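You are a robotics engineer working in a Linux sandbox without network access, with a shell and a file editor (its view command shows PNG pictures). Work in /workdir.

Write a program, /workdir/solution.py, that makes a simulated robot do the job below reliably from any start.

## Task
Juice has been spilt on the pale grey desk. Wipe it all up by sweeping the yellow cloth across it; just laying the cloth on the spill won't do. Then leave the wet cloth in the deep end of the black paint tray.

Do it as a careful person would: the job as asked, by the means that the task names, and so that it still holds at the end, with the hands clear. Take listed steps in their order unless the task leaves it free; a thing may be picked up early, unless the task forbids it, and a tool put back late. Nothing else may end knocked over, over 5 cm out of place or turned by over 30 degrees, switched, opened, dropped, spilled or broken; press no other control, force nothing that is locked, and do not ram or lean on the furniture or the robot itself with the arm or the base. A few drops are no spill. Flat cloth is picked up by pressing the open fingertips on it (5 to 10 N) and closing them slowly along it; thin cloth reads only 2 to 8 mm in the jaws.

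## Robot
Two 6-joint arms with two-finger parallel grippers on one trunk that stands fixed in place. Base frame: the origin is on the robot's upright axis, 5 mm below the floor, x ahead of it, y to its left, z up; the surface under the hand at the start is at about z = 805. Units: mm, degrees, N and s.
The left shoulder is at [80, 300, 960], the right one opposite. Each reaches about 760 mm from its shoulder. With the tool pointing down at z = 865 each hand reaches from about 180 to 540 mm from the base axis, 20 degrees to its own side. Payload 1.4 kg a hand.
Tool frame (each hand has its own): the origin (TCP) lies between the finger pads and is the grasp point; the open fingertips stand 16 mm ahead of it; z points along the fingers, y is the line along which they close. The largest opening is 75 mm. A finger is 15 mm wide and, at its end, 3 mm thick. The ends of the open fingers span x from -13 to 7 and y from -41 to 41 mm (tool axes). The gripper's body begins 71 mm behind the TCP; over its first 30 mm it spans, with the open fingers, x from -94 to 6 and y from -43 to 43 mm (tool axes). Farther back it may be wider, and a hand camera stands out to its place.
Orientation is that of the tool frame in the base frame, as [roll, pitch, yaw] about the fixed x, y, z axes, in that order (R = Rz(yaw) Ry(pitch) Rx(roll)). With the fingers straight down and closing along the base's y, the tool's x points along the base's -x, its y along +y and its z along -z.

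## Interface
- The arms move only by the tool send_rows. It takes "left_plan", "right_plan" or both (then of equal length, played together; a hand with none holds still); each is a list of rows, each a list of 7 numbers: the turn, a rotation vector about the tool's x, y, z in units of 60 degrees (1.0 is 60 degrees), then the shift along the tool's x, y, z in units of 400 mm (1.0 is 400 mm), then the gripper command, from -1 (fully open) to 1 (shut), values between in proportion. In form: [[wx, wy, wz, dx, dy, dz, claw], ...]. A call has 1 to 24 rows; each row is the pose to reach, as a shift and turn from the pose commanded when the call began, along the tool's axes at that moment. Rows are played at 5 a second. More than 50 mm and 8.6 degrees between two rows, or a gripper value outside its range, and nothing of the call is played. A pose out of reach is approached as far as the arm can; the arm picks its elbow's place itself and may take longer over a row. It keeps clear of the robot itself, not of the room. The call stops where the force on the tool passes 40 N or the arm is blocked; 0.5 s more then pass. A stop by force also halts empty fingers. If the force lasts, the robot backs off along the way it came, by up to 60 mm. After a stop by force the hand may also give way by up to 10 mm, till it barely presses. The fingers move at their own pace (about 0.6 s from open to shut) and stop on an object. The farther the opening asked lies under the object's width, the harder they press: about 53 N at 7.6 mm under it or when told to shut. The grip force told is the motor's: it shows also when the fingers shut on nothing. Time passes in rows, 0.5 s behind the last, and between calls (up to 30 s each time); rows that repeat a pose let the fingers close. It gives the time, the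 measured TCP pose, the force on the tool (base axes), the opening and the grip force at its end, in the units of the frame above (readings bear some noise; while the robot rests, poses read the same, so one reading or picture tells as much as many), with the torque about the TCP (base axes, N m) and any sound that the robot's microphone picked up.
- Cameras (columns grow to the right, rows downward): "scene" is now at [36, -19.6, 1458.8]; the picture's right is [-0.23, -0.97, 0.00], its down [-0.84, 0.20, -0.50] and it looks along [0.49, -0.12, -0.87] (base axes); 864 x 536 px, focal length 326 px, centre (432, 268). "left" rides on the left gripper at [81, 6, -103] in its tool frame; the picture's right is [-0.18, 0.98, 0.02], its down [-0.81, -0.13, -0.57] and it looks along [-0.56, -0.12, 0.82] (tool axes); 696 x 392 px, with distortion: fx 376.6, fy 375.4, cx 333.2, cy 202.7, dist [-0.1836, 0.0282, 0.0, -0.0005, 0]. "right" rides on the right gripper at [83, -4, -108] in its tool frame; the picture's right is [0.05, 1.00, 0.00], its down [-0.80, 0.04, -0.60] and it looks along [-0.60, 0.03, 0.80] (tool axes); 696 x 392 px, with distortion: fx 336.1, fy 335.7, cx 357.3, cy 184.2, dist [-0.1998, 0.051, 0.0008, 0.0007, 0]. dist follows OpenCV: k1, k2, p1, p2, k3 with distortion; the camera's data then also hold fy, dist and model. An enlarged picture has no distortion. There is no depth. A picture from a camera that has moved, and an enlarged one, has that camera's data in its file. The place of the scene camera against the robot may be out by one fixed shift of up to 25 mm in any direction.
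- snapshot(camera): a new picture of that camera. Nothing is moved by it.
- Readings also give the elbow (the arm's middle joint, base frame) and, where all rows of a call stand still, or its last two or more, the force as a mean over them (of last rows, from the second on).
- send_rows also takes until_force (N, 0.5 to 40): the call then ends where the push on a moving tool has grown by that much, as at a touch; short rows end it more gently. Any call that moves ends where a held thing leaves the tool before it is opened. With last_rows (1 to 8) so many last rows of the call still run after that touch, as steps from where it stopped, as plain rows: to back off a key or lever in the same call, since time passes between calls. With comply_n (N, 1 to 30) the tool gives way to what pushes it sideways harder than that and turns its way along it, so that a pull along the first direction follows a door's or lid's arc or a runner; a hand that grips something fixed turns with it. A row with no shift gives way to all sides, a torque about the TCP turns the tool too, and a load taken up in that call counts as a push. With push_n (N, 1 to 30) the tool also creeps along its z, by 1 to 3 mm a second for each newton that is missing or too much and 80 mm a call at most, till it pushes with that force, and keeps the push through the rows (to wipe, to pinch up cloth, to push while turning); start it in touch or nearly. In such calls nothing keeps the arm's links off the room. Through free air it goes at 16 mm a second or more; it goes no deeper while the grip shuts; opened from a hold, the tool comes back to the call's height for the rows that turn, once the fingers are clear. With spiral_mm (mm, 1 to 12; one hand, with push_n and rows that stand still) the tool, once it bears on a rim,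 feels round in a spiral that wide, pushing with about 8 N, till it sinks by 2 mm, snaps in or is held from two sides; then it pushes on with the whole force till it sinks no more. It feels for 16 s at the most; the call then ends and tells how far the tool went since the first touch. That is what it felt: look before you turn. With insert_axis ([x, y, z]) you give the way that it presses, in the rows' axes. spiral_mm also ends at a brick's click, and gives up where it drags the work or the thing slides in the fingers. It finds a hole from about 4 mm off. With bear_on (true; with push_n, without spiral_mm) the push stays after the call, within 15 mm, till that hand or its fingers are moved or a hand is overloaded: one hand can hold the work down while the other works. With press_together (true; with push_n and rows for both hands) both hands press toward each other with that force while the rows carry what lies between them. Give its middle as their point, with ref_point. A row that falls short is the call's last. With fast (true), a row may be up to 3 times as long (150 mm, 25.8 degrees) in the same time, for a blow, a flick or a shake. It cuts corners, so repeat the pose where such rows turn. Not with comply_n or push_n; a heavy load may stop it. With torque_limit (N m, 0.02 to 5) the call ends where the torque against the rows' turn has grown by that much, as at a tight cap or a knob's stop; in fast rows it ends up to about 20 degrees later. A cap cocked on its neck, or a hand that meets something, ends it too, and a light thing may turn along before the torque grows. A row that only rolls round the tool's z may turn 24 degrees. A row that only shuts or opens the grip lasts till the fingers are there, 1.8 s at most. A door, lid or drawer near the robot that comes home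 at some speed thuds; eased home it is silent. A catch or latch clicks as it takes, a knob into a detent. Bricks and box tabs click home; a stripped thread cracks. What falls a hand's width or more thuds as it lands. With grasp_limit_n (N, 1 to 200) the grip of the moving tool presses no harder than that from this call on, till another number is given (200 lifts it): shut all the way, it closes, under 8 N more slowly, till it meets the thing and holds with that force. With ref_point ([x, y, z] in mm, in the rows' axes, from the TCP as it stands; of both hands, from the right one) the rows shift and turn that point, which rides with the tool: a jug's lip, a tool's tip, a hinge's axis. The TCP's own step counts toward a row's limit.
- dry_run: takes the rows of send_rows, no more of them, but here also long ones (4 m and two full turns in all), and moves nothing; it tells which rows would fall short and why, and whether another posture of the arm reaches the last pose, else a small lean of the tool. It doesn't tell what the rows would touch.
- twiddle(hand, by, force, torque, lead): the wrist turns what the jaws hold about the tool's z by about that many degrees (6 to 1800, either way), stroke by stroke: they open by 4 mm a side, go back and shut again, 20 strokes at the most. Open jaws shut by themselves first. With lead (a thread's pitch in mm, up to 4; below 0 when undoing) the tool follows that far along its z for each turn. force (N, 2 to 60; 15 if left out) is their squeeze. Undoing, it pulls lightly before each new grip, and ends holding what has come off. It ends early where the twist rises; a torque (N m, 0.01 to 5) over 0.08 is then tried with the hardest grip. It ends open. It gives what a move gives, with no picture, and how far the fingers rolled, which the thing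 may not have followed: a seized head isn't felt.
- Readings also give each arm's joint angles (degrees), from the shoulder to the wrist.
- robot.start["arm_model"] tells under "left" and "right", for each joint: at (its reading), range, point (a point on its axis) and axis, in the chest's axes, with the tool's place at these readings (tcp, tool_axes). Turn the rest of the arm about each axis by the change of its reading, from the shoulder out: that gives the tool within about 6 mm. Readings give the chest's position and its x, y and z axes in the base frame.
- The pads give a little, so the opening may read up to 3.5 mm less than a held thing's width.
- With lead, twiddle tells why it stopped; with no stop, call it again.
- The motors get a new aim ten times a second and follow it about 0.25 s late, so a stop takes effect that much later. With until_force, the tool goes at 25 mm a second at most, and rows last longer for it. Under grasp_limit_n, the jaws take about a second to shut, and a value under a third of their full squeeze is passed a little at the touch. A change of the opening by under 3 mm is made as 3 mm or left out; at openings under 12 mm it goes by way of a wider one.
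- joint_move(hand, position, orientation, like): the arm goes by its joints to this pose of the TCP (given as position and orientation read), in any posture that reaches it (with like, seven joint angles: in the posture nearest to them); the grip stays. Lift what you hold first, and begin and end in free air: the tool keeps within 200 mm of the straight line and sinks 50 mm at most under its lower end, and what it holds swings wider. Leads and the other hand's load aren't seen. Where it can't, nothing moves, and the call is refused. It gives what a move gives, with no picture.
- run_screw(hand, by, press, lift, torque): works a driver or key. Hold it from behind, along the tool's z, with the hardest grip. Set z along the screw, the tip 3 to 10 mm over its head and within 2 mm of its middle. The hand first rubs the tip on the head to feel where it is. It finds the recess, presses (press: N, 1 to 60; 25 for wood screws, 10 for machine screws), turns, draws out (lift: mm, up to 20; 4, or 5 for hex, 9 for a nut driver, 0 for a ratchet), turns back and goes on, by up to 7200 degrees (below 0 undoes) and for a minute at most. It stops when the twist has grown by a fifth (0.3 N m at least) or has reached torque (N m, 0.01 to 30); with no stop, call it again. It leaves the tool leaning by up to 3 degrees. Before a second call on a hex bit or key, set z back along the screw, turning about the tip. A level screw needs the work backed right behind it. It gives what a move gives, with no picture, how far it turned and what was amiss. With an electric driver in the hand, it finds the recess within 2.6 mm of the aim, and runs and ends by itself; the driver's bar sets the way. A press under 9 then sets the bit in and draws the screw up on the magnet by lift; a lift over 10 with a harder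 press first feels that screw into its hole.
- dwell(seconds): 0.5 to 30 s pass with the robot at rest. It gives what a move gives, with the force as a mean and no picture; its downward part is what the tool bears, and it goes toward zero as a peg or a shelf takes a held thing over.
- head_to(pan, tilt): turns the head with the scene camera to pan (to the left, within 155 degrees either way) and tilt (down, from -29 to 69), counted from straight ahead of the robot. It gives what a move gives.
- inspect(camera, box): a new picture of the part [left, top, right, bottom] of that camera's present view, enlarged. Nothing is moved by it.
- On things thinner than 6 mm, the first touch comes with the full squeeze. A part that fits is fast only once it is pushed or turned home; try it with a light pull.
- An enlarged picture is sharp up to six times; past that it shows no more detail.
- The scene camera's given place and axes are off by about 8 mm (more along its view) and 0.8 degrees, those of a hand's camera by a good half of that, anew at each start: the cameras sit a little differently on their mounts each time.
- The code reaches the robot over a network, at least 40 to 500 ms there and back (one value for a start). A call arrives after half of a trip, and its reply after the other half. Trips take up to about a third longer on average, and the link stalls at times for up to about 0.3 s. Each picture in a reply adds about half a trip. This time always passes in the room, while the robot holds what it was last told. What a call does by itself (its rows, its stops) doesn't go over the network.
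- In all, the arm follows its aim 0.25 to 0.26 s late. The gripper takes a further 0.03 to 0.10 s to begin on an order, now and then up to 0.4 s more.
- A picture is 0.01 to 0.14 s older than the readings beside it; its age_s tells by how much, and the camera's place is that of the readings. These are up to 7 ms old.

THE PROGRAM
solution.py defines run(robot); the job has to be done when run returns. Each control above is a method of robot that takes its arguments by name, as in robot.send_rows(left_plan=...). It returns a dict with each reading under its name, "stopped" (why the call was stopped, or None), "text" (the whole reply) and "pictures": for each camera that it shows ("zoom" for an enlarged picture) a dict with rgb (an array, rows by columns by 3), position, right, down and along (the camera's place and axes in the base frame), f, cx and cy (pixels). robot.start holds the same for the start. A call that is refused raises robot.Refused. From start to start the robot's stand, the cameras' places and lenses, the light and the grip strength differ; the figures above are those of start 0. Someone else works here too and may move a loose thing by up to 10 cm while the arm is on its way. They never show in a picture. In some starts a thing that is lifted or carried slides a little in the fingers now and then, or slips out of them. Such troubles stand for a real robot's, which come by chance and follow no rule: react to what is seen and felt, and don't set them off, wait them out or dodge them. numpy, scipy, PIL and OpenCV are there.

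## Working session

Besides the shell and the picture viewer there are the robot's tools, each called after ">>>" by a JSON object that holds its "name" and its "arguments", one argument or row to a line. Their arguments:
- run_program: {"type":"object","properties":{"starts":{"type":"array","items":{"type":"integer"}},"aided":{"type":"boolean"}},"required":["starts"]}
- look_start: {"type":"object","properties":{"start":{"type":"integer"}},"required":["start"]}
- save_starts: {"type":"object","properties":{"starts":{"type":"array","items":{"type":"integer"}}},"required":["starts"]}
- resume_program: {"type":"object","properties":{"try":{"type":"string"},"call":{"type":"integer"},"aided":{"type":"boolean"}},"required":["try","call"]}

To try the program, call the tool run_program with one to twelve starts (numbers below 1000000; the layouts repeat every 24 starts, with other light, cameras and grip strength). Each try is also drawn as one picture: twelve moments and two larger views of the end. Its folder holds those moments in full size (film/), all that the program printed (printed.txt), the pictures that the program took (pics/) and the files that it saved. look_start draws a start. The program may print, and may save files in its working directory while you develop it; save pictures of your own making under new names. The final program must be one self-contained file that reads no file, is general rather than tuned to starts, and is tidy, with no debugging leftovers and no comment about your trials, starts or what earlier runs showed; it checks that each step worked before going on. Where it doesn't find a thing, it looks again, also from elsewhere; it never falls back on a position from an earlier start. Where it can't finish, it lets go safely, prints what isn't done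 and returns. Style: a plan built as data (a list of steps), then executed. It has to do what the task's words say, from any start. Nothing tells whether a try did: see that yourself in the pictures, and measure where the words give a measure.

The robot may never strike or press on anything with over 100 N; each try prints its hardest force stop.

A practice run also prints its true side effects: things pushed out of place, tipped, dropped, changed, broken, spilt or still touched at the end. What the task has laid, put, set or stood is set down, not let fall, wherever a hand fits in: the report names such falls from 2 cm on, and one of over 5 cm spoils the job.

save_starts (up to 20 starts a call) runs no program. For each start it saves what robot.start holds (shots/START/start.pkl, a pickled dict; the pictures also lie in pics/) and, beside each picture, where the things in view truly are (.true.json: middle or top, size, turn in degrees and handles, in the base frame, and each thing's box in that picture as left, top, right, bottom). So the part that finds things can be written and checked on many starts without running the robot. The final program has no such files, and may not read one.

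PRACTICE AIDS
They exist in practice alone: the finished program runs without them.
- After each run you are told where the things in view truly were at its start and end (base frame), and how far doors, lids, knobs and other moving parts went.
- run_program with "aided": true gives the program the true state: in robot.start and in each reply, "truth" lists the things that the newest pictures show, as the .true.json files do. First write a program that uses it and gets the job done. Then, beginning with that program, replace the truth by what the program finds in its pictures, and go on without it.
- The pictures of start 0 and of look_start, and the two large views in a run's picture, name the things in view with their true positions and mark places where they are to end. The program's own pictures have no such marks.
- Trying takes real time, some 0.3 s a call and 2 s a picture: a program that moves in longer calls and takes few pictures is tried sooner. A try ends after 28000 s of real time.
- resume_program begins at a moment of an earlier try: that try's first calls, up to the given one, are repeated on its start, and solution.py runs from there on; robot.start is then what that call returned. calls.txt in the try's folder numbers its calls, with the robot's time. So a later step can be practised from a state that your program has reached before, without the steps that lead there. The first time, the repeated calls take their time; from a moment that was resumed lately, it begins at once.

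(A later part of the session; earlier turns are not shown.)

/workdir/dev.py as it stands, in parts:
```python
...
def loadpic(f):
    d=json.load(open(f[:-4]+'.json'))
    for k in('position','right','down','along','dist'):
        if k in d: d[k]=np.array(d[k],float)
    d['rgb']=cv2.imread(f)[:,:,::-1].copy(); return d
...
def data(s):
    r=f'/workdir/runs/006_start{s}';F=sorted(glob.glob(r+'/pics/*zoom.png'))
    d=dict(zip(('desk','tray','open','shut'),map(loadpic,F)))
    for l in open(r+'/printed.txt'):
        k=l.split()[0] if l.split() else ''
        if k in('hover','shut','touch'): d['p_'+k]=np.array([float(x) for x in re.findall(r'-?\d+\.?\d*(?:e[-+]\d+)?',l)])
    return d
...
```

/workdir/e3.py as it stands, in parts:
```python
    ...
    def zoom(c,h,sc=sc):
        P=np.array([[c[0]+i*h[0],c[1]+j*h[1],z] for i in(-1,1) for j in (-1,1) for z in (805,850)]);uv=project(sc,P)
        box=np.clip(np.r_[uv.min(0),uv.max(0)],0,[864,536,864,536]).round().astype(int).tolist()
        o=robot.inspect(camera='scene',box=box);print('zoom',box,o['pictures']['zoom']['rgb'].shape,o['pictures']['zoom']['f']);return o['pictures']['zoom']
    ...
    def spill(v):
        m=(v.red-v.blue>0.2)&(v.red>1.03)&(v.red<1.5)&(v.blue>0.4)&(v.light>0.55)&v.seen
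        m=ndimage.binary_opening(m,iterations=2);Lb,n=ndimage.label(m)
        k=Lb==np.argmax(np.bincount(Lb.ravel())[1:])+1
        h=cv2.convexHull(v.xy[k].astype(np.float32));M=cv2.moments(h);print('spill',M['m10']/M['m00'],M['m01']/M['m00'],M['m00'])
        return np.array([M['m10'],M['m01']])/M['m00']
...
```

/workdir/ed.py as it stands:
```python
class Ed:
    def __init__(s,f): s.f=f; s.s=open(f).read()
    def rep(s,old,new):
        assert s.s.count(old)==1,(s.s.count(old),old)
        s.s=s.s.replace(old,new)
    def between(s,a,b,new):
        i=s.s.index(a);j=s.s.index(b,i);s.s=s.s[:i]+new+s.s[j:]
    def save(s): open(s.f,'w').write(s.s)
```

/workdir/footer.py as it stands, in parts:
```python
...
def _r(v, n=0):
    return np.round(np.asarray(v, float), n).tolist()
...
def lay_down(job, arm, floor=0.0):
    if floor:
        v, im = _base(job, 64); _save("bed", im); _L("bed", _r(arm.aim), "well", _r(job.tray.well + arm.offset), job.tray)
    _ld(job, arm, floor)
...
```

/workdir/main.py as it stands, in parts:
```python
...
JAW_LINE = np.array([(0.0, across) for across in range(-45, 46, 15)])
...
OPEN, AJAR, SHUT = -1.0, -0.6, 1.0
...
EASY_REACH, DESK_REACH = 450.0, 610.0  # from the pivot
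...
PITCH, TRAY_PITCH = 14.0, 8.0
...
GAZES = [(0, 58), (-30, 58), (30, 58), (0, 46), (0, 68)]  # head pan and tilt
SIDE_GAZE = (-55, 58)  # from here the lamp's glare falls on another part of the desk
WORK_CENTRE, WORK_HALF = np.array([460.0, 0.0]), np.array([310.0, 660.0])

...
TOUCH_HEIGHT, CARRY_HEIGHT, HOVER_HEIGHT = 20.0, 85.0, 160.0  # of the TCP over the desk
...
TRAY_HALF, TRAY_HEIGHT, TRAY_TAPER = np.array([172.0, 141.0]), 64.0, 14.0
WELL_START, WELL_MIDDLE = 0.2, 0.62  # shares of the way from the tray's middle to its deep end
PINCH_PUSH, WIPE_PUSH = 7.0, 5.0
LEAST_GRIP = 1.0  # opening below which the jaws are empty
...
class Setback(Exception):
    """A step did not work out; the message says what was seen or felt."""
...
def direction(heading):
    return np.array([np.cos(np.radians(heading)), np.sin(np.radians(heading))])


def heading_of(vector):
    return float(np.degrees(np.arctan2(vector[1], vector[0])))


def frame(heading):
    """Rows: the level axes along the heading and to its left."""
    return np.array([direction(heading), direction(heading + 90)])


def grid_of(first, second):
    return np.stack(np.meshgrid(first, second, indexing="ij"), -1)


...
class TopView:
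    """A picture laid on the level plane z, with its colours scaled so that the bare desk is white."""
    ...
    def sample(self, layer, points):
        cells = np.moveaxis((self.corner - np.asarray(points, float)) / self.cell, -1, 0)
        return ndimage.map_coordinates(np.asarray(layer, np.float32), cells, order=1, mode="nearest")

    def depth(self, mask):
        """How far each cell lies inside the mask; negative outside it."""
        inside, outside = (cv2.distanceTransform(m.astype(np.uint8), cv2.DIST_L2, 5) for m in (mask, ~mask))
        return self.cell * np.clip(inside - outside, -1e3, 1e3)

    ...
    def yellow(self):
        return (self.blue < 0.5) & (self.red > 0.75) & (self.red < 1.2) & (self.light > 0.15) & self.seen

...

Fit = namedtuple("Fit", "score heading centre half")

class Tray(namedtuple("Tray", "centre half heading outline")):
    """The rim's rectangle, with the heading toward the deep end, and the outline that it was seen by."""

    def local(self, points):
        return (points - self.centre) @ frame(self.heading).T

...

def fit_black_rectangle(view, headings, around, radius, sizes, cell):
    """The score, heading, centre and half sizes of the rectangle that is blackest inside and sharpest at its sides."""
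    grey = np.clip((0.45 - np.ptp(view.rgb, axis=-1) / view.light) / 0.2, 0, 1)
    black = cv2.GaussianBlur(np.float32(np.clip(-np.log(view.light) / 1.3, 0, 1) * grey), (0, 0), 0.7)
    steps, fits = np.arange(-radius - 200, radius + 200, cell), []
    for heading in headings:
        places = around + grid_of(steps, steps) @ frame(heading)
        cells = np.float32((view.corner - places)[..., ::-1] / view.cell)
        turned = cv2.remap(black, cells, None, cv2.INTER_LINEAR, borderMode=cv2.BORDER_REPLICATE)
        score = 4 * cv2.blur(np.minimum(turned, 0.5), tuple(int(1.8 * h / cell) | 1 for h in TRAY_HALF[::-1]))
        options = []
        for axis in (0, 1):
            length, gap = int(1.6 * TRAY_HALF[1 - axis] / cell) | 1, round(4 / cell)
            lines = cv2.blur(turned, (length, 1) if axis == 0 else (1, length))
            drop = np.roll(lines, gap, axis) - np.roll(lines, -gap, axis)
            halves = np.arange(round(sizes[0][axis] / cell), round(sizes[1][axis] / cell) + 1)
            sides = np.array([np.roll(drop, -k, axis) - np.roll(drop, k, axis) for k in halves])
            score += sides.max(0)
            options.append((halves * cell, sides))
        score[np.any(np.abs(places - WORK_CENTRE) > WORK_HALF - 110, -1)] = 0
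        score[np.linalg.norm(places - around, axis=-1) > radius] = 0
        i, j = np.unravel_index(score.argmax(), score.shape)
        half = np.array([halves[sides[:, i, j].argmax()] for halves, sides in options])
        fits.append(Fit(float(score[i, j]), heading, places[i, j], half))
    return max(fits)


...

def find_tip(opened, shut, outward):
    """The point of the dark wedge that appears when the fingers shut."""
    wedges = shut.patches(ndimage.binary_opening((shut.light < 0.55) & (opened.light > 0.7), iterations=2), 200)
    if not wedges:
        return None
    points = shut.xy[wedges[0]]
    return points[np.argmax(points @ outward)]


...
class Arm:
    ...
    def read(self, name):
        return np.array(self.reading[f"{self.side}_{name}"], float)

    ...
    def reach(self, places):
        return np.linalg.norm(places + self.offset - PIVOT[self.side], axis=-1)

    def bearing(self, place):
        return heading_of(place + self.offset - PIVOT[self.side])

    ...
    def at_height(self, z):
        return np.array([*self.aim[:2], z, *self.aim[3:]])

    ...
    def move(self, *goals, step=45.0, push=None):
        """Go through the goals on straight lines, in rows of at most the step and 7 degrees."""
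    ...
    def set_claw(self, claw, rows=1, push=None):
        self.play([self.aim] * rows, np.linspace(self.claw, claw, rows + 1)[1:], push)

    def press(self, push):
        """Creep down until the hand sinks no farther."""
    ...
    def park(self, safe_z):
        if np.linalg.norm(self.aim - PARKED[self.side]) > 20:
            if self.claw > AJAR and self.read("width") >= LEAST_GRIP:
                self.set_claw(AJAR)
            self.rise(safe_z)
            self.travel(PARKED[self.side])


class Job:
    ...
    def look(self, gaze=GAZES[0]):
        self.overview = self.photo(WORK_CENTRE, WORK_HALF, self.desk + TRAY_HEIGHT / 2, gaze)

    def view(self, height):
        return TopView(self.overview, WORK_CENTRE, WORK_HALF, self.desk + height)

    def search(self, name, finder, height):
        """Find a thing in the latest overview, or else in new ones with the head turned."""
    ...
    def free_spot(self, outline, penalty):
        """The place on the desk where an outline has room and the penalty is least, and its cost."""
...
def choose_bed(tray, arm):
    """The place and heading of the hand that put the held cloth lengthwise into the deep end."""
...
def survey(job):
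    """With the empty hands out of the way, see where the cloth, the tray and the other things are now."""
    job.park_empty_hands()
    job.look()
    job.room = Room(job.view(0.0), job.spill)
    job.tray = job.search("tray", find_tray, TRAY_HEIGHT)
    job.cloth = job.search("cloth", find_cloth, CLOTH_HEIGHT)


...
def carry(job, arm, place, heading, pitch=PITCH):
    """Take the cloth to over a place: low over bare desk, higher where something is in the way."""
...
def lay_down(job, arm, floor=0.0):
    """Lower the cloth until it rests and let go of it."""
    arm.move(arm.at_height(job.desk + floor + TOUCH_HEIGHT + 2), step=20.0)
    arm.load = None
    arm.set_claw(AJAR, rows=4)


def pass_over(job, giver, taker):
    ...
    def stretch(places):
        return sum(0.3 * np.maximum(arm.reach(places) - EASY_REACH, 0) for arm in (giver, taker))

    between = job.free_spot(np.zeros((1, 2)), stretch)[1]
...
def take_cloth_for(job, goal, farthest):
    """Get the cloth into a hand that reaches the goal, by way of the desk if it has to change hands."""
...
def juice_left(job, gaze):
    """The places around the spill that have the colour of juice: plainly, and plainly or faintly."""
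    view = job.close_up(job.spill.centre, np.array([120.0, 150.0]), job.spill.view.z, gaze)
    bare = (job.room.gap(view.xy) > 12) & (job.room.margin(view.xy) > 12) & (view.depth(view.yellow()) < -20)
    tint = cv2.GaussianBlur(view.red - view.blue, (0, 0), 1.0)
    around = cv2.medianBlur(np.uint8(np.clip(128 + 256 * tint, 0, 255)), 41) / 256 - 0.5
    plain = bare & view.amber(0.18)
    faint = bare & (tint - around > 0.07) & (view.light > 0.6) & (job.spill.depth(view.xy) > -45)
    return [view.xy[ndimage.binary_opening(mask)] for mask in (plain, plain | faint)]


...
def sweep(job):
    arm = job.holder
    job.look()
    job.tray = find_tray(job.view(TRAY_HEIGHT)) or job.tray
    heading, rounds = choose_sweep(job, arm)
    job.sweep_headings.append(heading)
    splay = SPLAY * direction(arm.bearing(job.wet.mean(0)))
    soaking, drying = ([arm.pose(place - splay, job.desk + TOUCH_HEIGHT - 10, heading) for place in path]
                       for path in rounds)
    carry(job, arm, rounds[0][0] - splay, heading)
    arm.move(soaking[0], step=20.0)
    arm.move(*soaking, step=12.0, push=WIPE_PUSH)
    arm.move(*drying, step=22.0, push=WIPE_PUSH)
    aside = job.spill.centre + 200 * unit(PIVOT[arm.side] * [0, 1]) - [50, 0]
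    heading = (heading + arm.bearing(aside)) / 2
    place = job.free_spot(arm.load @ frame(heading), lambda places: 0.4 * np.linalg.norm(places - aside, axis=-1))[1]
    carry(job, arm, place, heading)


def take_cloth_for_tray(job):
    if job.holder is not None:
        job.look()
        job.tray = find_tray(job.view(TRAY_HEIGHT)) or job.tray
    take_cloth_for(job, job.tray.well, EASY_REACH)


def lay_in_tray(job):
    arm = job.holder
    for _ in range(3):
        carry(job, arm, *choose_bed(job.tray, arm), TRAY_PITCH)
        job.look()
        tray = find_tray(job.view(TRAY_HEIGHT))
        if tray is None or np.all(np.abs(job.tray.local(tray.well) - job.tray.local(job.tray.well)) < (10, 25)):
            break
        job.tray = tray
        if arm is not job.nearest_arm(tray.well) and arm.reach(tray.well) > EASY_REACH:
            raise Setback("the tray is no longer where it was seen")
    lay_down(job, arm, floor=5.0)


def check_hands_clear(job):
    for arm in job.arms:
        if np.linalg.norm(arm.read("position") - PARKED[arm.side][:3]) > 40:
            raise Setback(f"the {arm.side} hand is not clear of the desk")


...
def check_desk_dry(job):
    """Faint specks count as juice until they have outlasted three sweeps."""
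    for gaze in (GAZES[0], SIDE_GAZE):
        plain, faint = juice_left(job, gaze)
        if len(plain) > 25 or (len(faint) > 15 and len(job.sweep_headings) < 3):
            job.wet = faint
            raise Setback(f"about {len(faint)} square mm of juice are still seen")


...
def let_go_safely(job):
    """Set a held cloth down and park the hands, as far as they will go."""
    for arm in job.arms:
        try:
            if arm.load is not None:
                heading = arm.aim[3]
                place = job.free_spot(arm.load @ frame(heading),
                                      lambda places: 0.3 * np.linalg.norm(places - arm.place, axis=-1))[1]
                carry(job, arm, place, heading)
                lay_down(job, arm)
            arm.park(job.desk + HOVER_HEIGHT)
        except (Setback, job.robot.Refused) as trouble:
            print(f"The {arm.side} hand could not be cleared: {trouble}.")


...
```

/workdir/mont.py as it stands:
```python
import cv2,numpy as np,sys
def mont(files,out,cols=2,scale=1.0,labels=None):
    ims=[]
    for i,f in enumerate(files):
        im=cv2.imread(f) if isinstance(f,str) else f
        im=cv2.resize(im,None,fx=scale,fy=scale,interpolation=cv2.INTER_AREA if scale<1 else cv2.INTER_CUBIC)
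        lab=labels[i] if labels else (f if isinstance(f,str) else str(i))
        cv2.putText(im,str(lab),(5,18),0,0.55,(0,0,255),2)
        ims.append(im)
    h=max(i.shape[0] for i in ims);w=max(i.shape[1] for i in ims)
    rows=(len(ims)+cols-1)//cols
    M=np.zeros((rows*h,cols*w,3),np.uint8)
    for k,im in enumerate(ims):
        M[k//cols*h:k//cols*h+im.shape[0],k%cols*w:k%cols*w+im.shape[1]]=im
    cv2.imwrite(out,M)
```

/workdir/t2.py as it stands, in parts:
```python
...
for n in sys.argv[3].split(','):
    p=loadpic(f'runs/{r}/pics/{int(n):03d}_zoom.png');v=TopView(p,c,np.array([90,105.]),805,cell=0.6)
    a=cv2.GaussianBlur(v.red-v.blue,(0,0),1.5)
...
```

View /workdir/view/a.png

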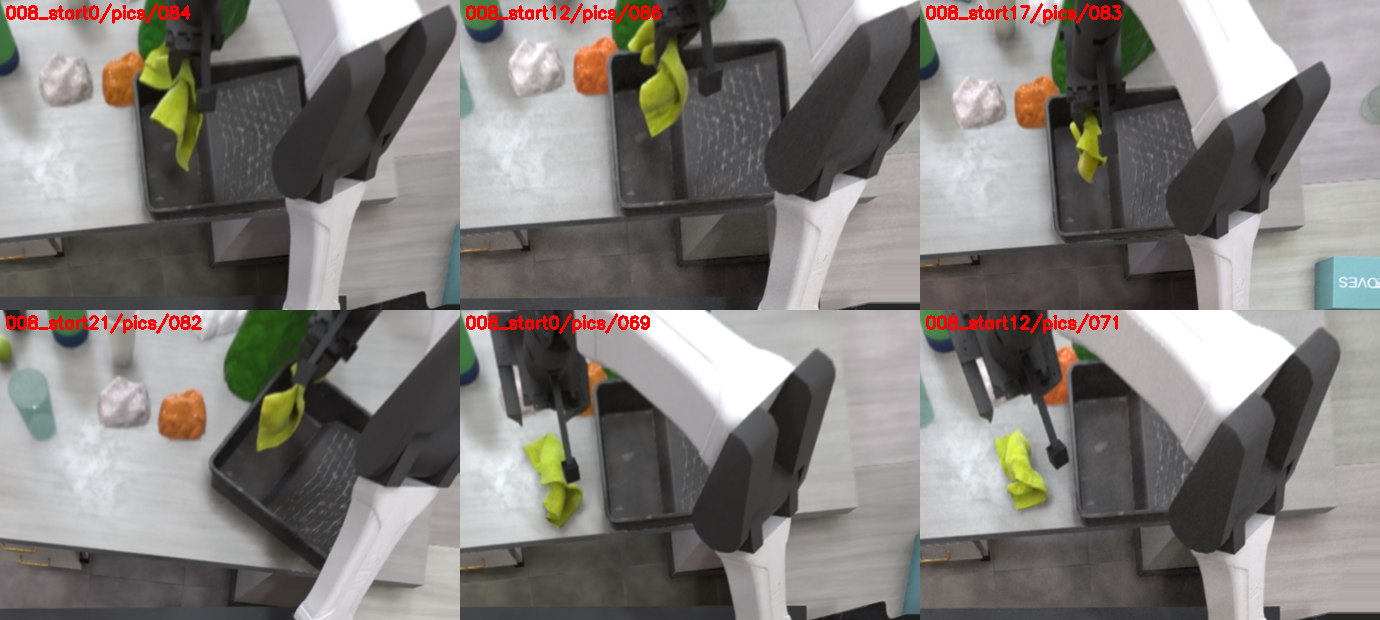

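```bash
cd /workdir && python - <<'E'
from ed import Ed
e=Ed('main.py')
e.between("def fit_black_rectangle","def find_tip",'''def fit_black_rectangle(view, headings, around, radius, cell):
    """The score, heading, centre and half sizes of the blackest and sharpest rectangle of the tray's size."""
    grey = np.clip((0.45 - np.ptp(view.rgb, axis=-1) / view.light) / 0.2, 0, 1)
    black = cv2.GaussianBlur(np.float32(np.clip(-np.log(view.light) / 1.3, 0, 1) * grey), (0, 0), 0.7)
    steps, fits = np.arange(-radius - 200, radius + 200, cell), []
    for heading in headings:
        places = around + grid_of(steps, steps) @ frame(heading)
        turned = view.resample(black, places)
        score = 4 * cv2.blur(np.minimum(turned, 0.5), tuple(int(1.8 * h / cell) | 1 for h in TRAY_HALF[::-1]))
        sizes = []
        for axis in (0, 1):
            length, gap = int(1.6 * TRAY_HALF[1 - axis] / cell) | 1, round(4 / cell)
            lines = cv2.blur(turned, (length, 1) if axis == 0 else (1, length))
            drop = np.roll(lines, gap, axis) - np.roll(lines, -gap, axis)
            halves = np.arange(int(0.91 * TRAY_HALF[axis] / cell), int(1.14 * TRAY_HALF[axis] / cell) + 1)
            sides = np.array([np.roll(drop, -k, axis) - np.roll(drop, k, axis) for k in halves])
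            score += sides.max(0)
            sizes.append((halves * cell, sides))
        score[np.any(np.abs(places - WORK_CENTRE) > WORK_HALF - 110, -1)] = 0
        score[np.linalg.norm(places - around, axis=-1) > radius] = 0
        i, j = np.unravel_index(score.argmax(), score.shape)
        half = np.array([halves[sides[:, i, j].argmax()] for halves, sides in sizes])
        fits.append((score[i, j], heading, places[i, j], half))
    return max(fits)


def find_tray(view):
    """The black rectangle that is ribbed at one end and smooth at the other."""
    _, heading, centre, _ = fit_black_rectangle(view, range(0, 180, 4), WORK_CENTRE, 580, 5.0)
    score, heading, centre, half = fit_black_rectangle(view, range(heading - 3, heading + 4), centre, 30, 2.0)
    # On the sides that face the camera the outline is the tray's foot, not its rim.
    offset = frame(heading) @ (centre - view.eye[:2])
    outline = np.array([half + offset, half - offset])
    rim = np.minimum(outline, outline * (1 + TRAY_HEIGHT / (view.eye[2] - view.z)) + TRAY_TAPER)
    centre, half = view.eye[:2] + (rim[0] - rim[1]) / 2 @ frame(heading), rim.mean(0)
    ribs = ndimage.white_tophat(cv2.GaussianBlur(view.light, (0, 0), 0.7), size=5)
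    ribs[view.depth(view.yellow()) > -12] = 0
    end = grid_of(np.linspace(0.42, 0.7, 30), np.linspace(-0.45, 0.45, 50)) * half @ frame(heading)
    ahead, behind = (np.percentile(view.sample(ribs, centre + way * end), 80) for way in (1, -1))
    if score < 3.0 or max(ahead, behind) <= 1.6 * min(ahead, behind):
        return None
    return Tray(centre, half, heading + (180 if ahead > behind else 0), view)


def follow_tray(view, tray):
    """Where a tray seen before is now, going by the edges of its deep end: an arm may hide the rest."""
    def edges(source, heading, border):
        steps = [np.arange(-half, half, 2.0) for half in tray.half * (1 - WELL_MIDDLE, 1) + 10 + border]
        places = tray.well + grid_of(*steps) @ frame(heading)
        slope = np.dstack(np.gradient(cv2.GaussianBlur(source.resample(np.log(source.light), places), (0, 0), 1.0)))
        slope[source.resample(source.depth(source.yellow()), places) > -8] = 0
        return np.float32(slope / (np.linalg.norm(slope, axis=-1, keepdims=True) + 0.03))

    pattern, matches, border = edges(tray.view, tray.heading, 0), [], 130
    for heading in range(tray.heading - 30, tray.heading + 31, 2):
        match = cv2.matchTemplate(edges(view, heading, border), pattern, cv2.TM_CCORR) / np.sum(pattern ** 2)
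        shift = 2.0 * np.array(np.unravel_index(match.argmax(), match.shape)) - border
        matches.append((match.max(), heading, tray.well + shift @ frame(heading)))
    score, heading, well = max(matches)
    if score < 0.3:
        return None
    if np.linalg.norm(well - tray.well) < 8 and abs(heading - tray.heading) < 5:
        return tray
    return Tray(well - WELL_MIDDLE * tray.half[0] * direction(heading), tray.half, heading, view)


''')
e.between('Fit = namedtuple','    def local(self','''class Tray(namedtuple("Tray", "centre half heading view")):
    """The rim's rectangle, with the heading toward the deep end, and the view that it was seen in."""

''')
e.rep('''    def depth(self, mask):
''','''    def resample(self, layer, grid):
        """As sample, but quicker, for a whole grid of places."""
        cells = np.float32((self.corner - grid)[..., ::-1] / self.cell)
        return cv2.remap(np.float32(layer), cells, None, cv2.INTER_LINEAR, borderMode=cv2.BORDER_REPLICATE)

    def depth(self, mask):
''')
e.save()
E
cat > t3.py <<'E'
from dev import *
import sys,time
src=open('main.py').read().replace("    if score < 3.0","    INFO[:]=[round(float(score),2),round(float(ahead)*1e3,1),round(float(behind)*1e3,1)]\n    if score < 3.0").replace("    if score < 0.3","    INFO[:]=[round(float(score),2),round(float(max([m[0] for m in matches if np.linalg.norm(m[2]-well)>20]+[0])),2)]\n    if score < 0.3")
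INFO=[]
exec(src)
rng=np.random.default_rng(0)
T={};V={}
for r in sys.argv[1:]:
  for d in sorted(glob.glob(f'runs/{r}')):
    out=[];t0=None
    for f in sorted(glob.glob(d+'/pics/*zoom.png'))[:22]:
        p=loadpic(f)
        if p['f']>700: continue
        v=TopView(p,WORK_CENTRE,WORK_HALF,869)
        if t0 is None: t0=find_tray(v);T[d]=t0;out.append(str(INFO));continue
        c=time.process_time();t=follow_tray(v,t0);c=time.process_time()-c;i=list(INFO)
        if i[0]>0.9 and t is t0: continue
        V.setdefault(d,[]).append(v)
        out.append(f"{f[-12:-9]}:{i}{'' if t is t0 else 'NONE' if t is None else 'MOVED'+str((t.well-t0.well).round())}")
    print(d,' '.join(out),round(c,2))
if len(T)<6:
 for a in T:
  for b in V:
    if a!=b:
        o=[]
        for v in V[b][:2]:
            t=follow_tray(v,T[a]);o.append((INFO[0],None if t is None else (t.well-T[b].well).round().tolist()))
        if np.abs(T[a].well-T[b].well).max()<125: print(a[-7:],b[-7:],(T[b].well-T[a].well).round(),o)
E
python t3.py '008_*' 007_start17
```

```text
runs/008_start0 [4.02, 3.2, 40.1] 069:[0.87, 0.24] 084:[0.58, 0.2] 089:[0.57, 0.2] 097:[0.79, 0.21] 0.19
runs/008_start12 [3.7, 6.3, 43.2] 061:[0.9, 0.22] 071:[0.8, 0.21] 086:[0.55, 0.23] 093:[0.75, 0.17] 094:[0.76, 0.2] 097:[0.74, 0.21] 100:[0.63, 0.2] 103:[0.73, 0.18] 106:[0.71, 0.2] 109:[0.74, 0.2] 110:[0.75, 0.2] 0.21
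runs/008_start17 [3.95, 4.7, 38.0] 069:[0.5, 0.25] 083:[0.69, 0.26] 090:[0.78, 0.22] 0.22
runs/008_start21 [3.91, 3.2, 47.0] 069:[0.36, 0.23] 082:[0.68, 0.33] 084:[0.6, 0.27] 087:[0.64, 0.32] 093:[0.79, 0.28] 0.21
runs/007_start17 [3.95, 4.7, 38.0] 064:[0.62, 0.3] 075:[0.77, 0.2]MOVED[-4. 16.] 078:[0.46, 0.31]MOVED[-4. 16.] 091:[0.9, 0.21]MOVED[-4. 18.] 093:[0.91, 0.21]MOVED[-4. 18.] 096:[0.89, 0.21]MOVED[ 0. 18.] 099:[0.82, 0.2]MOVED[-6. 17.] 102:[0.89, 0.22]MOVED[-2. 18.] 105:[0.89, 0.22]MOVED[-4. 18.] 108:[0.9, 0.24]MOVED[-4. 18.] 0.19
_start0 start12 [ 40. -26.] [(0.68, [-12.0, 0.0]), (0.66, [-12.0, 0.0])]
_start0 start17 [-48.  19.] [(0.48, [0.0, -1.0]), (0.67, [0.0, -1.0])]
_start0 start17 [-48.  19.] [(0.59, [0.0, -1.0]), (0.77, [-4.0, 15.0])]
start12 _start0 [-40.  26.] [(0.63, [13.0, 1.0]), (0.39, [15.0, 1.0])]
start12 start17 [-88.  46.] [(0.33, [24.0, -0.0]), (0.53, [20.0, 1.0])]
start12 start17 [-88.  46.] [(0.47, [6.0, -1.0]), (0.6, [9.0, 16.0])]
start17 _start0 [ 48. -19.] [(0.77, [0.0, 2.0]), (0.52, [1.0, 0.0])]
start17 start12 [ 88. -46.] [(0.61, [-12.0, 1.0]), (0.61, [-12.0, 1.0])]
start17 start17 [0. 0.] [(0.62, [0.0, 0.0]), (0.77, [-4.0, 16.0])]
start17 _start0 [ 48. -19.] [(0.77, [0.0, 2.0]), (0.52, [1.0, 0.0])]
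start17 start12 [ 88. -46.] [(0.61, [-12.0, 1.0]), (0.61, [-12.0, 1.0])]
start17 start17 [0. 0.] [(0.5, [0.0, 0.0]), (0.69, [0.0, 0.0])]
```

```bash
cd /workdir && python - <<'E'
from ed import Ed
e=Ed('main.py')
e.rep("if score < 0.3:","if score < 0.38:")
e.rep('''SIDE_GAZE = (-55, 58)  # from here the lamp's glare falls on another part of the desk
''','''ASKANCE = 50  # a pan by so much either way shifts the lamp's glare to another part of the desk
''')
e.rep("PINCH_PUSH, WIPE_PUSH = 7.0, 5.0","PINCH_PUSH, WIPE_PUSH, REST_PUSH = 7.0, 5.0, 3.0")
e.rep('''    job.tray = job.search("tray", find_tray, TRAY_HEIGHT)
    job.cloth =''','''    if follow_tray(job.view(TRAY_HEIGHT), job.tray) is not job.tray:
        job.tray = job.search("tray", lambda view: find_tray(view) or follow_tray(view, job.tray), TRAY_HEIGHT)
    job.cloth =''')
e.rep('''    arm.move(arm.at_height(job.desk + floor + TOUCH_HEIGHT + 2), step=20.0)
    arm.load = None
    arm.set_claw(AJAR, rows=4)
''','''    arm.move(arm.at_height(job.desk + floor + TOUCH_HEIGHT + 4), step=20.0)
    arm.press(REST_PUSH)
    arm.load = None
    arm.set_claw(AJAR, rows=2)


def set_aside(job, arm):
    """Lay the cloth on the nearest free part of the desk."""
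    heading = arm.aim[3]
    place = job.free_spot(np.vstack([arm.load, 1.4 * JAW_LINE]) @ frame(heading), lambda places: (
        0.1 * np.linalg.norm(places - arm.place, axis=-1) + arm.stretch(places)))[1]
    carry(job, arm, place, heading)
    lay_down(job, arm)
''')
e.rep('''        return sum(0.3 * np.maximum(arm.reach(places) - EASY_REACH, 0) for arm in (giver, taker))
''','''        return giver.stretch(places) + taker.stretch(places)
''')
e.rep('''    def bearing(self, place):''','''    def stretch(self, places):
        """A cost for reaching farther than is easy."""
        return 0.3 * np.maximum(self.reach(places) - EASY_REACH, 0)

    def bearing(self, place):''')
e.between('''                heading = arm.aim[3]
                place = job.free_spot(arm.load''','''            arm.park(job.desk + HOVER_HEIGHT)
        except''','''                set_aside(job, arm)
''')
e.rep('''    job.tray = find_tray(job.view(TRAY_HEIGHT)) or job.tray
    heading, rounds''','''    job.tray = follow_tray(job.view(TRAY_HEIGHT), job.tray) or job.tray
    heading, rounds''')
e.between("def take_cloth_for_tray","def check_hands_clear",'''def take_cloth_for_tray(job):
    take_cloth_for(job, job.tray.well, EASY_REACH)


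def lay_in_tray(job):
    arm = job.holder
    for _ in range(3):
        carry(job, arm, *choose_bed(job.tray, arm), TRAY_PITCH)
        job.look()
        tray = follow_tray(job.view(TRAY_HEIGHT), job.tray)
        if tray is job.tray:
            lay_down(job, arm, floor=5.0)
            return
        if tray is None:
            break
        job.tray = tray
    set_aside(job, arm)
    raise Setback("the tray is no longer where it was seen")


''')
e.rep('''    for gaze in (GAZES[0], SIDE_GAZE):
        plain, faint = juice_left(job, gaze)
''','''    for turn in (ASKANCE, -ASKANCE):
        plain, faint = juice_left(job, (round(heading_of(job.spill.centre)) + turn, 62))
''')
e.rep("(view.depth(view.yellow()) < -20)\n","(view.depth(view.yellow() | ~view.seen) < -20)\n")
e.save()
f=Ed('footer.py');f.rep("_r(job.tray.well + arm.offset), job.tray)","_r(job.tray.well + arm.offset), _r(job.tray.centre + arm.offset))");f.save()
E
cat main.py footer.py > solution.py; python t1.py | tail -1
```

```text
21 [486.  30.] 4884 grip [456. 248. 825. -39.  14.] sweep -92 22 well [ 529. -292.] 755.0 relay [410. -12.] 28 453.0 [0.04 0.04 0.4  0.04 0.02 0.06]
```

>>> {"name": "run_program", "arguments": {
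  "starts": [25,26,27,29,30,31,32,33,34,35,37,40]
}}

```text
start 25: the program ran to its end; ended at 140 s after 85 calls; force stops 0; side effects: none; picture: runs/009_start25/film.png
truly, at the start (base frame, mm): yellow cleaning cloth middle [514.0, 284.0, 808.0], its own corners [[530.0, 321.0, 797.0], [559.0, 380.0, 800.0], [408.0, 306.0, 803.0], [536.0, 318.0, 827.0]], 42% lying open; paint tray middle [498.0, -215.0, 826.0], turned -92.0 degrees; drinking glass middle [632.0, 306.0, 840.0], turned 103.0 degrees; crumpled sandwich wrapper middle [692.0, 90.0, 817.0]; filler jar middle [701.0, 514.0, 889.0], turned 118.0 degrees; crumpled snack packet middle [673.0, -38.0, 823.0]; filler jar lid middle [701.0, 514.0, 972.0], turned 118.0 degrees; green lunch bag middle [775.0, -198.0, 886.0]; lime middle [781.0, 361.0, 815.0], turned 91.0 degrees; black tool pouch middle [53.0, -504.0, 809.0]; green flask middle [807.0, 190.0, 908.0], turned 144.0 degrees; flask stopper middle [807.0, 190.0, 1026.0], turned 144.0 degrees
truly, at the end (base frame, mm): yellow cleaning cloth middle [514.0, -112.0, 817.0], its own corners [[527.0, -99.0, 807.0], [580.0, -68.0, 801.0], [448.0, -63.0, 807.0], [524.0, -107.0, 861.0]], 27% lying open; paint tray middle [498.0, -215.0, 826.0], turned -92.0 degrees; black tool pouch middle [53.0, -504.0, 809.0]; glove box middle [173.0, -786.0, 750.0], turned 87.0 degrees; drinking glass middle [632.0, 306.0, 840.0], turned 103.0 degrees; filler jar middle [701.0, 514.0, 889.0], turned 118.0 degrees
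Done: no juice is seen on the desk, and the cloth lies in the tray's deep end.

start 26: the program ran to its end; ended at 139 s after 81 calls; force stops 0; side effects: none; picture: runs/009_start26/film.png
truly, at the start (base frame, mm): yellow cleaning cloth middle [349.0, 209.0, 811.0], its own corners [[381.0, 187.0, 802.0], [403.0, 304.0, 804.0], [246.0, 269.0, 809.0], [392.0, 231.0, 820.0]], 47% lying open; paint tray middle [387.0, -320.0, 831.0], turned -90.0 degrees; drinking glass middle [546.0, 274.0, 845.0], turned 82.0 degrees; filler jar middle [566.0, 415.0, 894.0], turned 120.0 degrees; filler jar lid middle [566.0, 415.0, 977.0], turned 120.0 degrees; crumpled snack packet middle [555.0, -137.0, 828.0]; green lunch bag middle [662.0, -295.0, 890.0]; lime middle [650.0, 265.0, 820.0], turned 92.0 degrees; green flask middle [660.0, 151.0, 913.0], turned 104.0 degrees; masking tape roll middle [618.0, 533.0, 823.0], turned 90.0 degrees; flask stopper middle [660.0, 151.0, 1031.0], turned 104.0 degrees; crumpled sandwich wrapper middle [570.0, -9.0, 822.0]; tape measure middle [755.0, 255.0, 835.0], turned 87.0 degrees; plastic cup middle [659.0, -29.0, 846.0], turned 53.0 degrees; green carrier bag middle [780.0, 457.0, 850.0]; sports bottle cap middle [766.0, 456.0, 973.0], turned 90.0 degrees
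truly, at the end (base frame, mm): yellow cleaning cloth middle [399.0, -222.0, 822.0], its own corners [[397.0, -244.0, 806.0], [363.0, -176.0, 806.0], [294.0, -225.0, 809.0], [400.0, -187.0, 826.0]], 28% lying open; paint tray middle [387.0, -320.0, 831.0], turned -90.0 degrees; filler jar lid middle [566.0, 415.0, 977.0], turned 120.0 degrees; filler jar middle [566.0, 415.0, 894.0], turned 120.0 degrees; drinking glass middle [546.0, 274.0, 845.0], turned 82.0 degrees; masking tape roll middle [618.0, 533.0, 823.0], turned 90.0 degrees; black tool pouch middle [-50.0, -623.0, 814.0]
Done: no juice is seen on the desk, and the cloth lies in the tray's deep end.

start 27: the program ran to its end; ended at 141 s after 83 calls; force stops 0; side effects: none; picture: runs/009_start27/film.png
truly, at the start (base frame, mm): yellow cleaning cloth middle [407.0, 306.0, 814.0], its own corners [[465.0, 254.0, 798.0], [399.0, 305.0, 798.0], [293.0, 350.0, 807.0], [436.0, 362.0, 816.0]], 39% lying open; paint tray middle [470.0, -200.0, 830.0], turned -84.0 degrees; drinking glass middle [515.0, 341.0, 840.0], turned 139.0 degrees; crumpled sandwich wrapper middle [621.0, 129.0, 818.0]; filler jar middle [573.0, 551.0, 889.0], turned 126.0 degrees; lime middle [673.0, 410.0, 815.0], turned 98.0 degrees; green flask middle [741.0, 224.0, 908.0], turned 68.0 degrees; plastic cup middle [715.0, 99.0, 841.0], turned 124.0 degrees; flask stopper middle [741.0, 224.0, 1026.0], turned 68.0 degrees; crumpled snack packet middle [620.0, 0.0, 824.0]; green lunch bag middle [742.0, -146.0, 886.0]; black tool pouch middle [69.0, -546.0, 810.0]; masking tape roll middle [612.0, 673.0, 818.0], turned 96.0 degrees; tape measure middle [820.0, 399.0, 830.0], turned 86.0 degrees
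truly, at the end (base frame, mm): 
Done: no juice is seen on the desk, and the cloth lies in the tray's deep end.

start 29: the program ran to its end; ended at 149 s after 84 calls; force stops 0; side effects: none; picture: runs/009_start29/film.png
truly, at the start (base frame, mm): yellow cleaning cloth middle [408.0, 296.0, 809.0], its own corners [[502.0, 205.0, 803.0], [488.0, 363.0, 802.0], [300.0, 352.0, 811.0], [425.0, 334.0, 813.0]], 61% lying open; paint tray middle [470.0, -211.0, 831.0], turned -84.0 degrees; drinking glass middle [565.0, 348.0, 845.0], turned 74.0 degrees; filler jar middle [574.0, 539.0, 894.0], turned 126.0 degrees; green flask middle [696.0, 312.0, 913.0], turned 91.0 degrees; lime middle [673.0, 398.0, 820.0], turned 98.0 degrees; crumpled sandwich wrapper middle [622.0, 117.0, 822.0]; flask stopper middle [696.0, 312.0, 1031.0], turned 91.0 degrees; crumpled snack packet middle [620.0, -12.0, 828.0]; green lunch bag middle [742.0, -157.0, 890.0]; plastic cup middle [757.0, 117.0, 846.0], turned 56.0 degrees; black tool pouch middle [68.0, -557.0, 814.0]; masking tape roll middle [614.0, 661.0, 823.0], turned 96.0 degrees; tape measure middle [810.0, 406.0, 818.0], turned 91.0 degrees
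truly, at the end (base frame, mm): yellow cleaning cloth middle [468.0, -111.0, 820.0], its own corners [[485.0, -75.0, 806.0], [461.0, -59.0, 807.0], [368.0, -72.0, 812.0], [475.0, -91.0, 822.0]], 33% lying open; paint tray middle [470.0, -211.0, 831.0], turned -84.0 degrees; filler jar middle [574.0, 539.0, 894.0], turned 126.0 degrees; black tool pouch middle [68.0, -557.0, 814.0]; drinking glass middle [565.0, 348.0, 845.0], turned 74.0 degrees; glove box middle [200.0, -817.0, 755.0], turned 97.0 degrees; masking tape roll middle [614.0, 661.0, 823.0], turned 96.0 degrees; lime middle [673.0, 398.0, 820.0], turned 98.0 degrees
Done: no juice is seen on the desk, and the cloth lies in the tray's deep end.

start 30: the program ran to its end; ended at 132 s after 80 calls; force stops 0; side effects: none; picture: runs/009_start30/film.png
truly, at the start (base frame, mm): yellow cleaning cloth middle [353.0, 255.0, 825.0], its own corners [[370.0, 292.0, 811.0], [308.0, 351.0, 811.0], [308.0, 293.0, 850.0], [454.0, 204.0, 817.0]], 38% lying open; paint tray middle [353.0, -322.0, 839.0], turned -96.0 degrees; drinking glass middle [545.0, 216.0, 853.0], turned 99.0 degrees; crumpled snack packet middle [541.0, -160.0, 837.0]; filler jar middle [607.0, 389.0, 902.0], turned 114.0 degrees; green lunch bag middle [631.0, -327.0, 899.0]; filler jar lid middle [607.0, 389.0, 986.0], turned 114.0 degrees; lime middle [676.0, 231.0, 828.0], turned 87.0 degrees; crumpled sandwich wrapper middle [568.0, -34.0, 831.0]; plastic cup middle [671.0, -130.0, 854.0], turned 130.0 degrees; green flask middle [653.0, 74.0, 921.0], turned 31.0 degrees; masking tape roll middle [670.0, 501.0, 831.0], turned 84.0 degrees; flask stopper middle [653.0, 74.0, 1039.0], turned 31.0 degrees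; crumpled tissue middle [779.0, -258.0, 824.0]; tape measure middle [773.0, 191.0, 826.0], turned -130.0 degrees; green carrier bag middle [824.0, 409.0, 859.0]
truly, at the end (base frame, mm): yellow cleaning cloth middle [348.0, -230.0, 829.0], its own corners [[308.0, -204.0, 815.0], [304.0, -211.0, 867.0], [322.0, -291.0, 830.0], [395.0, -178.0, 817.0]], 36% lying open; paint tray middle [353.0, -322.0, 839.0], turned -96.0 degrees; filler jar middle [607.0, 389.0, 902.0], turned 114.0 degrees; drinking glass middle [545.0, 216.0, 853.0], turned 99.0 degrees; green lunch bag middle [631.0, -327.0, 899.0]; masking tape roll middle [670.0, 501.0, 831.0], turned 84.0 degrees
Done: no juice is seen on the desk, and the cloth lies in the tray's deep end.

start 31: the program ran to its end; ended at 148 s after 85 calls; force stops 0; side effects: none; picture: runs/009_start31/film.png
truly, at the start (base frame, mm): yellow cleaning cloth middle [533.0, 252.0, 817.0], its own corners [[504.0, 173.0, 801.0], [558.0, 188.0, 807.0], [482.0, 264.0, 801.0], [595.0, 294.0, 804.0]], 35% lying open; paint tray middle [486.0, -226.0, 829.0], turned -92.0 degrees; drinking glass middle [684.0, 264.0, 843.0], turned 124.0 degrees; filler jar middle [698.0, 501.0, 892.0], turned 118.0 degrees; crumpled sandwich wrapper middle [684.0, 77.0, 821.0]; crumpled snack packet middle [663.0, -50.0, 827.0]; filler jar lid middle [698.0, 501.0, 976.0], turned 118.0 degrees; green lunch bag middle [763.0, -212.0, 889.0]; lime middle [776.0, 347.0, 818.0], turned 90.0 degrees; green flask middle [796.0, 184.0, 911.0], turned 116.0 degrees; flask stopper middle [796.0, 184.0, 1029.0], turned 116.0 degrees
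truly, at the end (base frame, mm): yellow cleaning cloth middle [489.0, -122.0, 819.0], its own corners [[451.0, -179.0, 805.0], [509.0, -132.0, 805.0], [400.0, -154.0, 809.0], [563.0, -129.0, 817.0]], 30% lying open; paint tray middle [486.0, -226.0, 829.0], turned -92.0 degrees; black tool pouch middle [38.0, -510.0, 812.0]; filler jar middle [698.0, 501.0, 892.0], turned 118.0 degrees
Done: no juice is seen on the desk, and the cloth lies in the tray's deep end.

start 32: the program ran to its end; ended at 140 s after 84 calls; force stops 0; side effects: none; picture: runs/009_start32/film.png
truly, at the start (base frame, mm): yellow cleaning cloth middle [453.0, 304.0, 817.0], its own corners [[454.0, 241.0, 800.0], [515.0, 271.0, 800.0], [421.0, 335.0, 800.0], [541.0, 318.0, 800.0]], 36% lying open; paint tray middle [486.0, -203.0, 829.0], turned -88.0 degrees; drinking glass middle [614.0, 288.0, 842.0], turned 113.0 degrees; crumpled sandwich wrapper middle [660.0, 113.0, 820.0]; green flask middle [724.0, 232.0, 910.0], turned 66.0 degrees; filler jar middle [642.0, 538.0, 891.0], turned 122.0 degrees; filler jar lid middle [642.0, 538.0, 975.0], turned 122.0 degrees; lime middle [731.0, 390.0, 817.0], turned 94.0 degrees; flask stopper middle [724.0, 232.0, 1028.0], turned 66.0 degrees; crumpled snack packet middle [650.0, -15.0, 826.0]; green lunch bag middle [761.0, -169.0, 888.0]; black tool pouch middle [62.0, -521.0, 812.0]
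truly, at the end (base frame, mm): yellow cleaning cloth middle [483.0, -93.0, 820.0], its own corners [[470.0, -115.0, 806.0], [531.0, -121.0, 804.0], [431.0, -130.0, 805.0], [560.0, -45.0, 809.0]], 26% lying open; paint tray middle [486.0, -196.0, 829.0], turned -88.0 degrees; black tool pouch middle [62.0, -521.0, 812.0]; filler jar middle [642.0, 538.0, 891.0], turned 122.0 degrees; glove box middle [208.0, -802.0, 752.0], turned 159.0 degrees; drinking glass middle [614.0, 288.0, 842.0], turned 113.0 degrees
Done: no juice is seen on the desk, and the cloth lies in the tray's deep end.

start 33: the program ran to its end; ended at 145 s after 83 calls; force stops 0; side effects: none; picture: runs/009_start33/film.png
truly, at the start (base frame, mm): yellow cleaning cloth middle [514.0, 236.0, 822.0], its own corners [[571.0, 142.0, 808.0], [558.0, 329.0, 808.0], [454.0, 223.0, 808.0], [552.0, 288.0, 830.0]], 41% lying open; paint tray middle [459.0, -255.0, 836.0], turned -91.0 degrees; drinking glass middle [656.0, 299.0, 850.0], turned 72.0 degrees; filler jar middle [659.0, 476.0, 899.0], turned 119.0 degrees; filler jar lid middle [659.0, 476.0, 983.0], turned 119.0 degrees; crumpled snack packet middle [632.0, -72.0, 834.0]; lime middle [739.0, 323.0, 825.0], turned 91.0 degrees; green lunch bag middle [735.0, -236.0, 896.0]; crumpled sandwich wrapper middle [651.0, 51.0, 828.0]; green flask middle [754.0, 182.0, 918.0], turned 33.0 degrees; flask stopper middle [754.0, 182.0, 1036.0], turned 33.0 degrees; masking tape roll middle [713.0, 592.0, 828.0], turned 89.0 degrees; plastic cup middle [746.0, -23.0, 851.0], turned 73.0 degrees
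truly, at the end (base frame, mm): yellow cleaning cloth middle [466.0, -149.0, 828.0], its own corners [[522.0, -109.0, 812.0], [441.0, -99.0, 812.0], [472.0, -184.0, 812.0], [424.0, -133.0, 822.0]], 25% lying open; paint tray middle [459.0, -255.0, 836.0], turned -91.0 degrees; black tool pouch middle [16.0, -546.0, 819.0]; filler jar middle [659.0, 476.0, 899.0], turned 119.0 degrees; glove box middle [176.0, -816.0, 760.0], turned 141.0 degrees
Done: no juice is seen on the desk, and the cloth lies in the tray's deep end.

start 34: the program ran to its end; ended at 144 s after 83 calls; force stops 0; side effects: none; picture: runs/009_start34/film.png
truly, at the start (base frame, mm): yellow cleaning cloth middle [469.0, 266.0, 827.0], its own corners [[518.0, 206.0, 811.0], [461.0, 266.0, 810.0], [363.0, 327.0, 819.0], [506.0, 317.0, 829.0]], 39% lying open; paint tray middle [456.0, -244.0, 839.0], turned -92.0 degrees; drinking glass middle [595.0, 264.0, 853.0], turned 133.0 degrees; filler jar middle [670.0, 483.0, 902.0], turned 118.0 degrees; crumpled snack packet middle [634.0, -69.0, 836.0]; green lunch bag middle [733.0, -231.0, 899.0]; filler jar lid middle [670.0, 483.0, 985.0], turned 118.0 degrees; lime middle [747.0, 329.0, 828.0], turned 90.0 degrees; crumpled sandwich wrapper middle [654.0, 58.0, 830.0]; green flask middle [758.0, 139.0, 921.0], turned 35.0 degrees; flask stopper middle [758.0, 139.0, 1039.0], turned 35.0 degrees; masking tape roll middle [727.0, 598.0, 831.0], turned 88.0 degrees; plastic cup middle [767.0, -47.0, 854.0], turned 73.0 degrees
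truly, at the end (base frame, mm): yellow cleaning cloth middle [466.0, -131.0, 830.0], its own corners [[575.0, -106.0, 815.0], [443.0, -133.0, 813.0], [371.0, -104.0, 819.0], [453.0, -102.0, 821.0]], 31% lying open; paint tray middle [456.0, -244.0, 839.0], turned -92.0 degrees; black tool pouch middle [7.0, -526.0, 822.0]; filler jar middle [670.0, 483.0, 902.0], turned 118.0 degrees; drinking glass middle [595.0, 264.0, 853.0], turned 133.0 degrees
Done: no juice is seen on the desk, and the cloth lies in the tray's deep end.

start 35: the program ran to its end; ended at 143 s after 83 calls; force stops 0; side effects: none; picture: runs/009_start35/film.png
truly, at the start (base frame, mm): yellow cleaning cloth middle [430.0, 345.0, 825.0], its own corners [[501.0, 258.0, 812.0], [446.0, 438.0, 812.0], [352.0, 329.0, 812.0], [457.0, 403.0, 817.0]], 42% lying open; paint tray middle [451.0, -181.0, 840.0], turned -86.0 degrees; drinking glass middle [615.0, 339.0, 855.0], turned 46.0 degrees; crumpled sandwich wrapper middle [614.0, 142.0, 832.0]; filler jar middle [580.0, 565.0, 903.0], turned 124.0 degrees; filler jar lid middle [580.0, 565.0, 987.0], turned 124.0 degrees; green flask middle [744.0, 273.0, 922.0], turned 116.0 degrees; crumpled snack packet middle [608.0, 13.0, 838.0]; green lunch bag middle [725.0, -136.0, 900.0]; flask stopper middle [744.0, 273.0, 1040.0], turned 116.0 degrees; tape measure middle [802.0, 407.0, 827.0], turned 95.0 degrees; black tool pouch middle [38.0, -513.0, 824.0]; plastic cup middle [786.0, 96.0, 856.0], turned 79.0 degrees
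truly, at the end (base frame, mm): yellow cleaning cloth middle [427.0, -79.0, 833.0], its own corners [[467.0, -29.0, 816.0], [404.0, -71.0, 816.0], [380.0, -122.0, 816.0], [446.0, -49.0, 843.0]], 25% lying open; paint tray middle [451.0, -181.0, 840.0], turned -86.0 degrees; black tool pouch middle [38.0, -513.0, 824.0]; filler jar middle [580.0, 565.0, 903.0], turned 124.0 degrees; drinking glass middle [615.0, 339.0, 855.0], turned 46.0 degrees; glove box middle [229.0, -843.0, 764.0], turned 162.0 degrees; masking tape roll middle [623.0, 686.0, 832.0], turned 94.0 degrees
Done: no juice is seen on the desk, and the cloth lies in the tray's deep end.

start 37: the program ran to its end; ended at 135 s after 81 calls; force stops 0; side effects: none; picture: runs/009_start37/film.png
truly, at the start (base frame, mm): yellow cleaning cloth middle [440.0, 250.0, 822.0], its own corners [[532.0, 195.0, 812.0], [398.0, 284.0, 812.0], [320.0, 221.0, 817.0], [446.0, 319.0, 817.0]], 46% lying open; paint tray middle [421.0, -273.0, 840.0], turned -92.0 degrees; drinking glass middle [585.0, 218.0, 855.0], turned 93.0 degrees; filler jar middle [625.0, 456.0, 904.0], turned 118.0 degrees; crumpled snack packet middle [597.0, -96.0, 838.0]; filler jar lid middle [625.0, 456.0, 987.0], turned 118.0 degrees; green lunch bag middle [698.0, -257.0, 900.0]; lime middle [704.0, 303.0, 830.0], turned 91.0 degrees; crumpled sandwich wrapper middle [615.0, 31.0, 832.0]; green flask middle [740.0, 144.0, 923.0], turned 39.0 degrees; masking tape roll middle [680.0, 572.0, 833.0], turned 88.0 degrees; flask stopper middle [740.0, 144.0, 1041.0], turned 39.0 degrees; tape measure middle [810.0, 278.0, 828.0], turned 110.0 degrees
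truly, at the end (base frame, mm): yellow cleaning cloth middle [432.0, -172.0, 832.0], its own corners [[498.0, -207.0, 817.0], [383.0, -179.0, 837.0], [334.0, -167.0, 819.0], [431.0, -135.0, 816.0]], 26% lying open; paint tray middle [421.0, -273.0, 840.0], turned -92.0 degrees; filler jar middle [625.0, 456.0, 904.0], turned 118.0 degrees; black tool pouch middle [-23.0, -563.0, 824.0]; glove box middle [120.0, -800.0, 765.0], turned 149.0 degrees; drinking glass middle [585.0, 218.0, 855.0], turned 93.0 degrees; masking tape roll middle [680.0, 572.0, 833.0], turned 88.0 degrees
Done: no juice is seen on the desk, and the cloth lies in the tray's deep end.

start 40: the program ran to its end; ended at 143 s after 83 calls; force stops 0; side effects: none; picture: runs/009_start40/film.png
truly, at the start (base frame, mm): yellow cleaning cloth middle [432.0, 284.0, 818.0], its own corners [[438.0, 183.0, 811.0], [452.0, 278.0, 801.0], [388.0, 266.0, 801.0], [463.0, 354.0, 801.0]], 31% lying open; paint tray middle [452.0, -240.0, 830.0], turned -94.0 degrees; drinking glass middle [633.0, 254.0, 844.0], turned 51.0 degrees; crumpled snack packet middle [634.0, -69.0, 827.0]; filler jar middle [681.0, 482.0, 893.0], turned 116.0 degrees; green lunch bag middle [730.0, -233.0, 889.0]; filler jar lid middle [681.0, 482.0, 976.0], turned 116.0 degrees; green flask middle [748.0, 239.0, 912.0], turned 131.0 degrees; crumpled sandwich wrapper middle [657.0, 58.0, 821.0]; lime middle [755.0, 326.0, 819.0], turned 89.0 degrees; flask stopper middle [748.0, 239.0, 1030.0], turned 131.0 degrees
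truly, at the end (base frame, mm): yellow cleaning cloth middle [444.0, -114.0, 823.0], its own corners [[505.0, -132.0, 805.0], [459.0, -85.0, 805.0], [444.0, -115.0, 805.0], [455.0, -85.0, 809.0]], 21% lying open; paint tray middle [454.0, -230.0, 830.0], turned -93.0 degrees; black tool pouch middle [-2.0, -514.0, 813.0]; filler jar middle [681.0, 482.0, 893.0], turned 116.0 degrees; glove box middle [105.0, -809.0, 754.0], turned 175.0 degrees
Done: no juice is seen on the desk, and the cloth lies in the tray's deep end.
```

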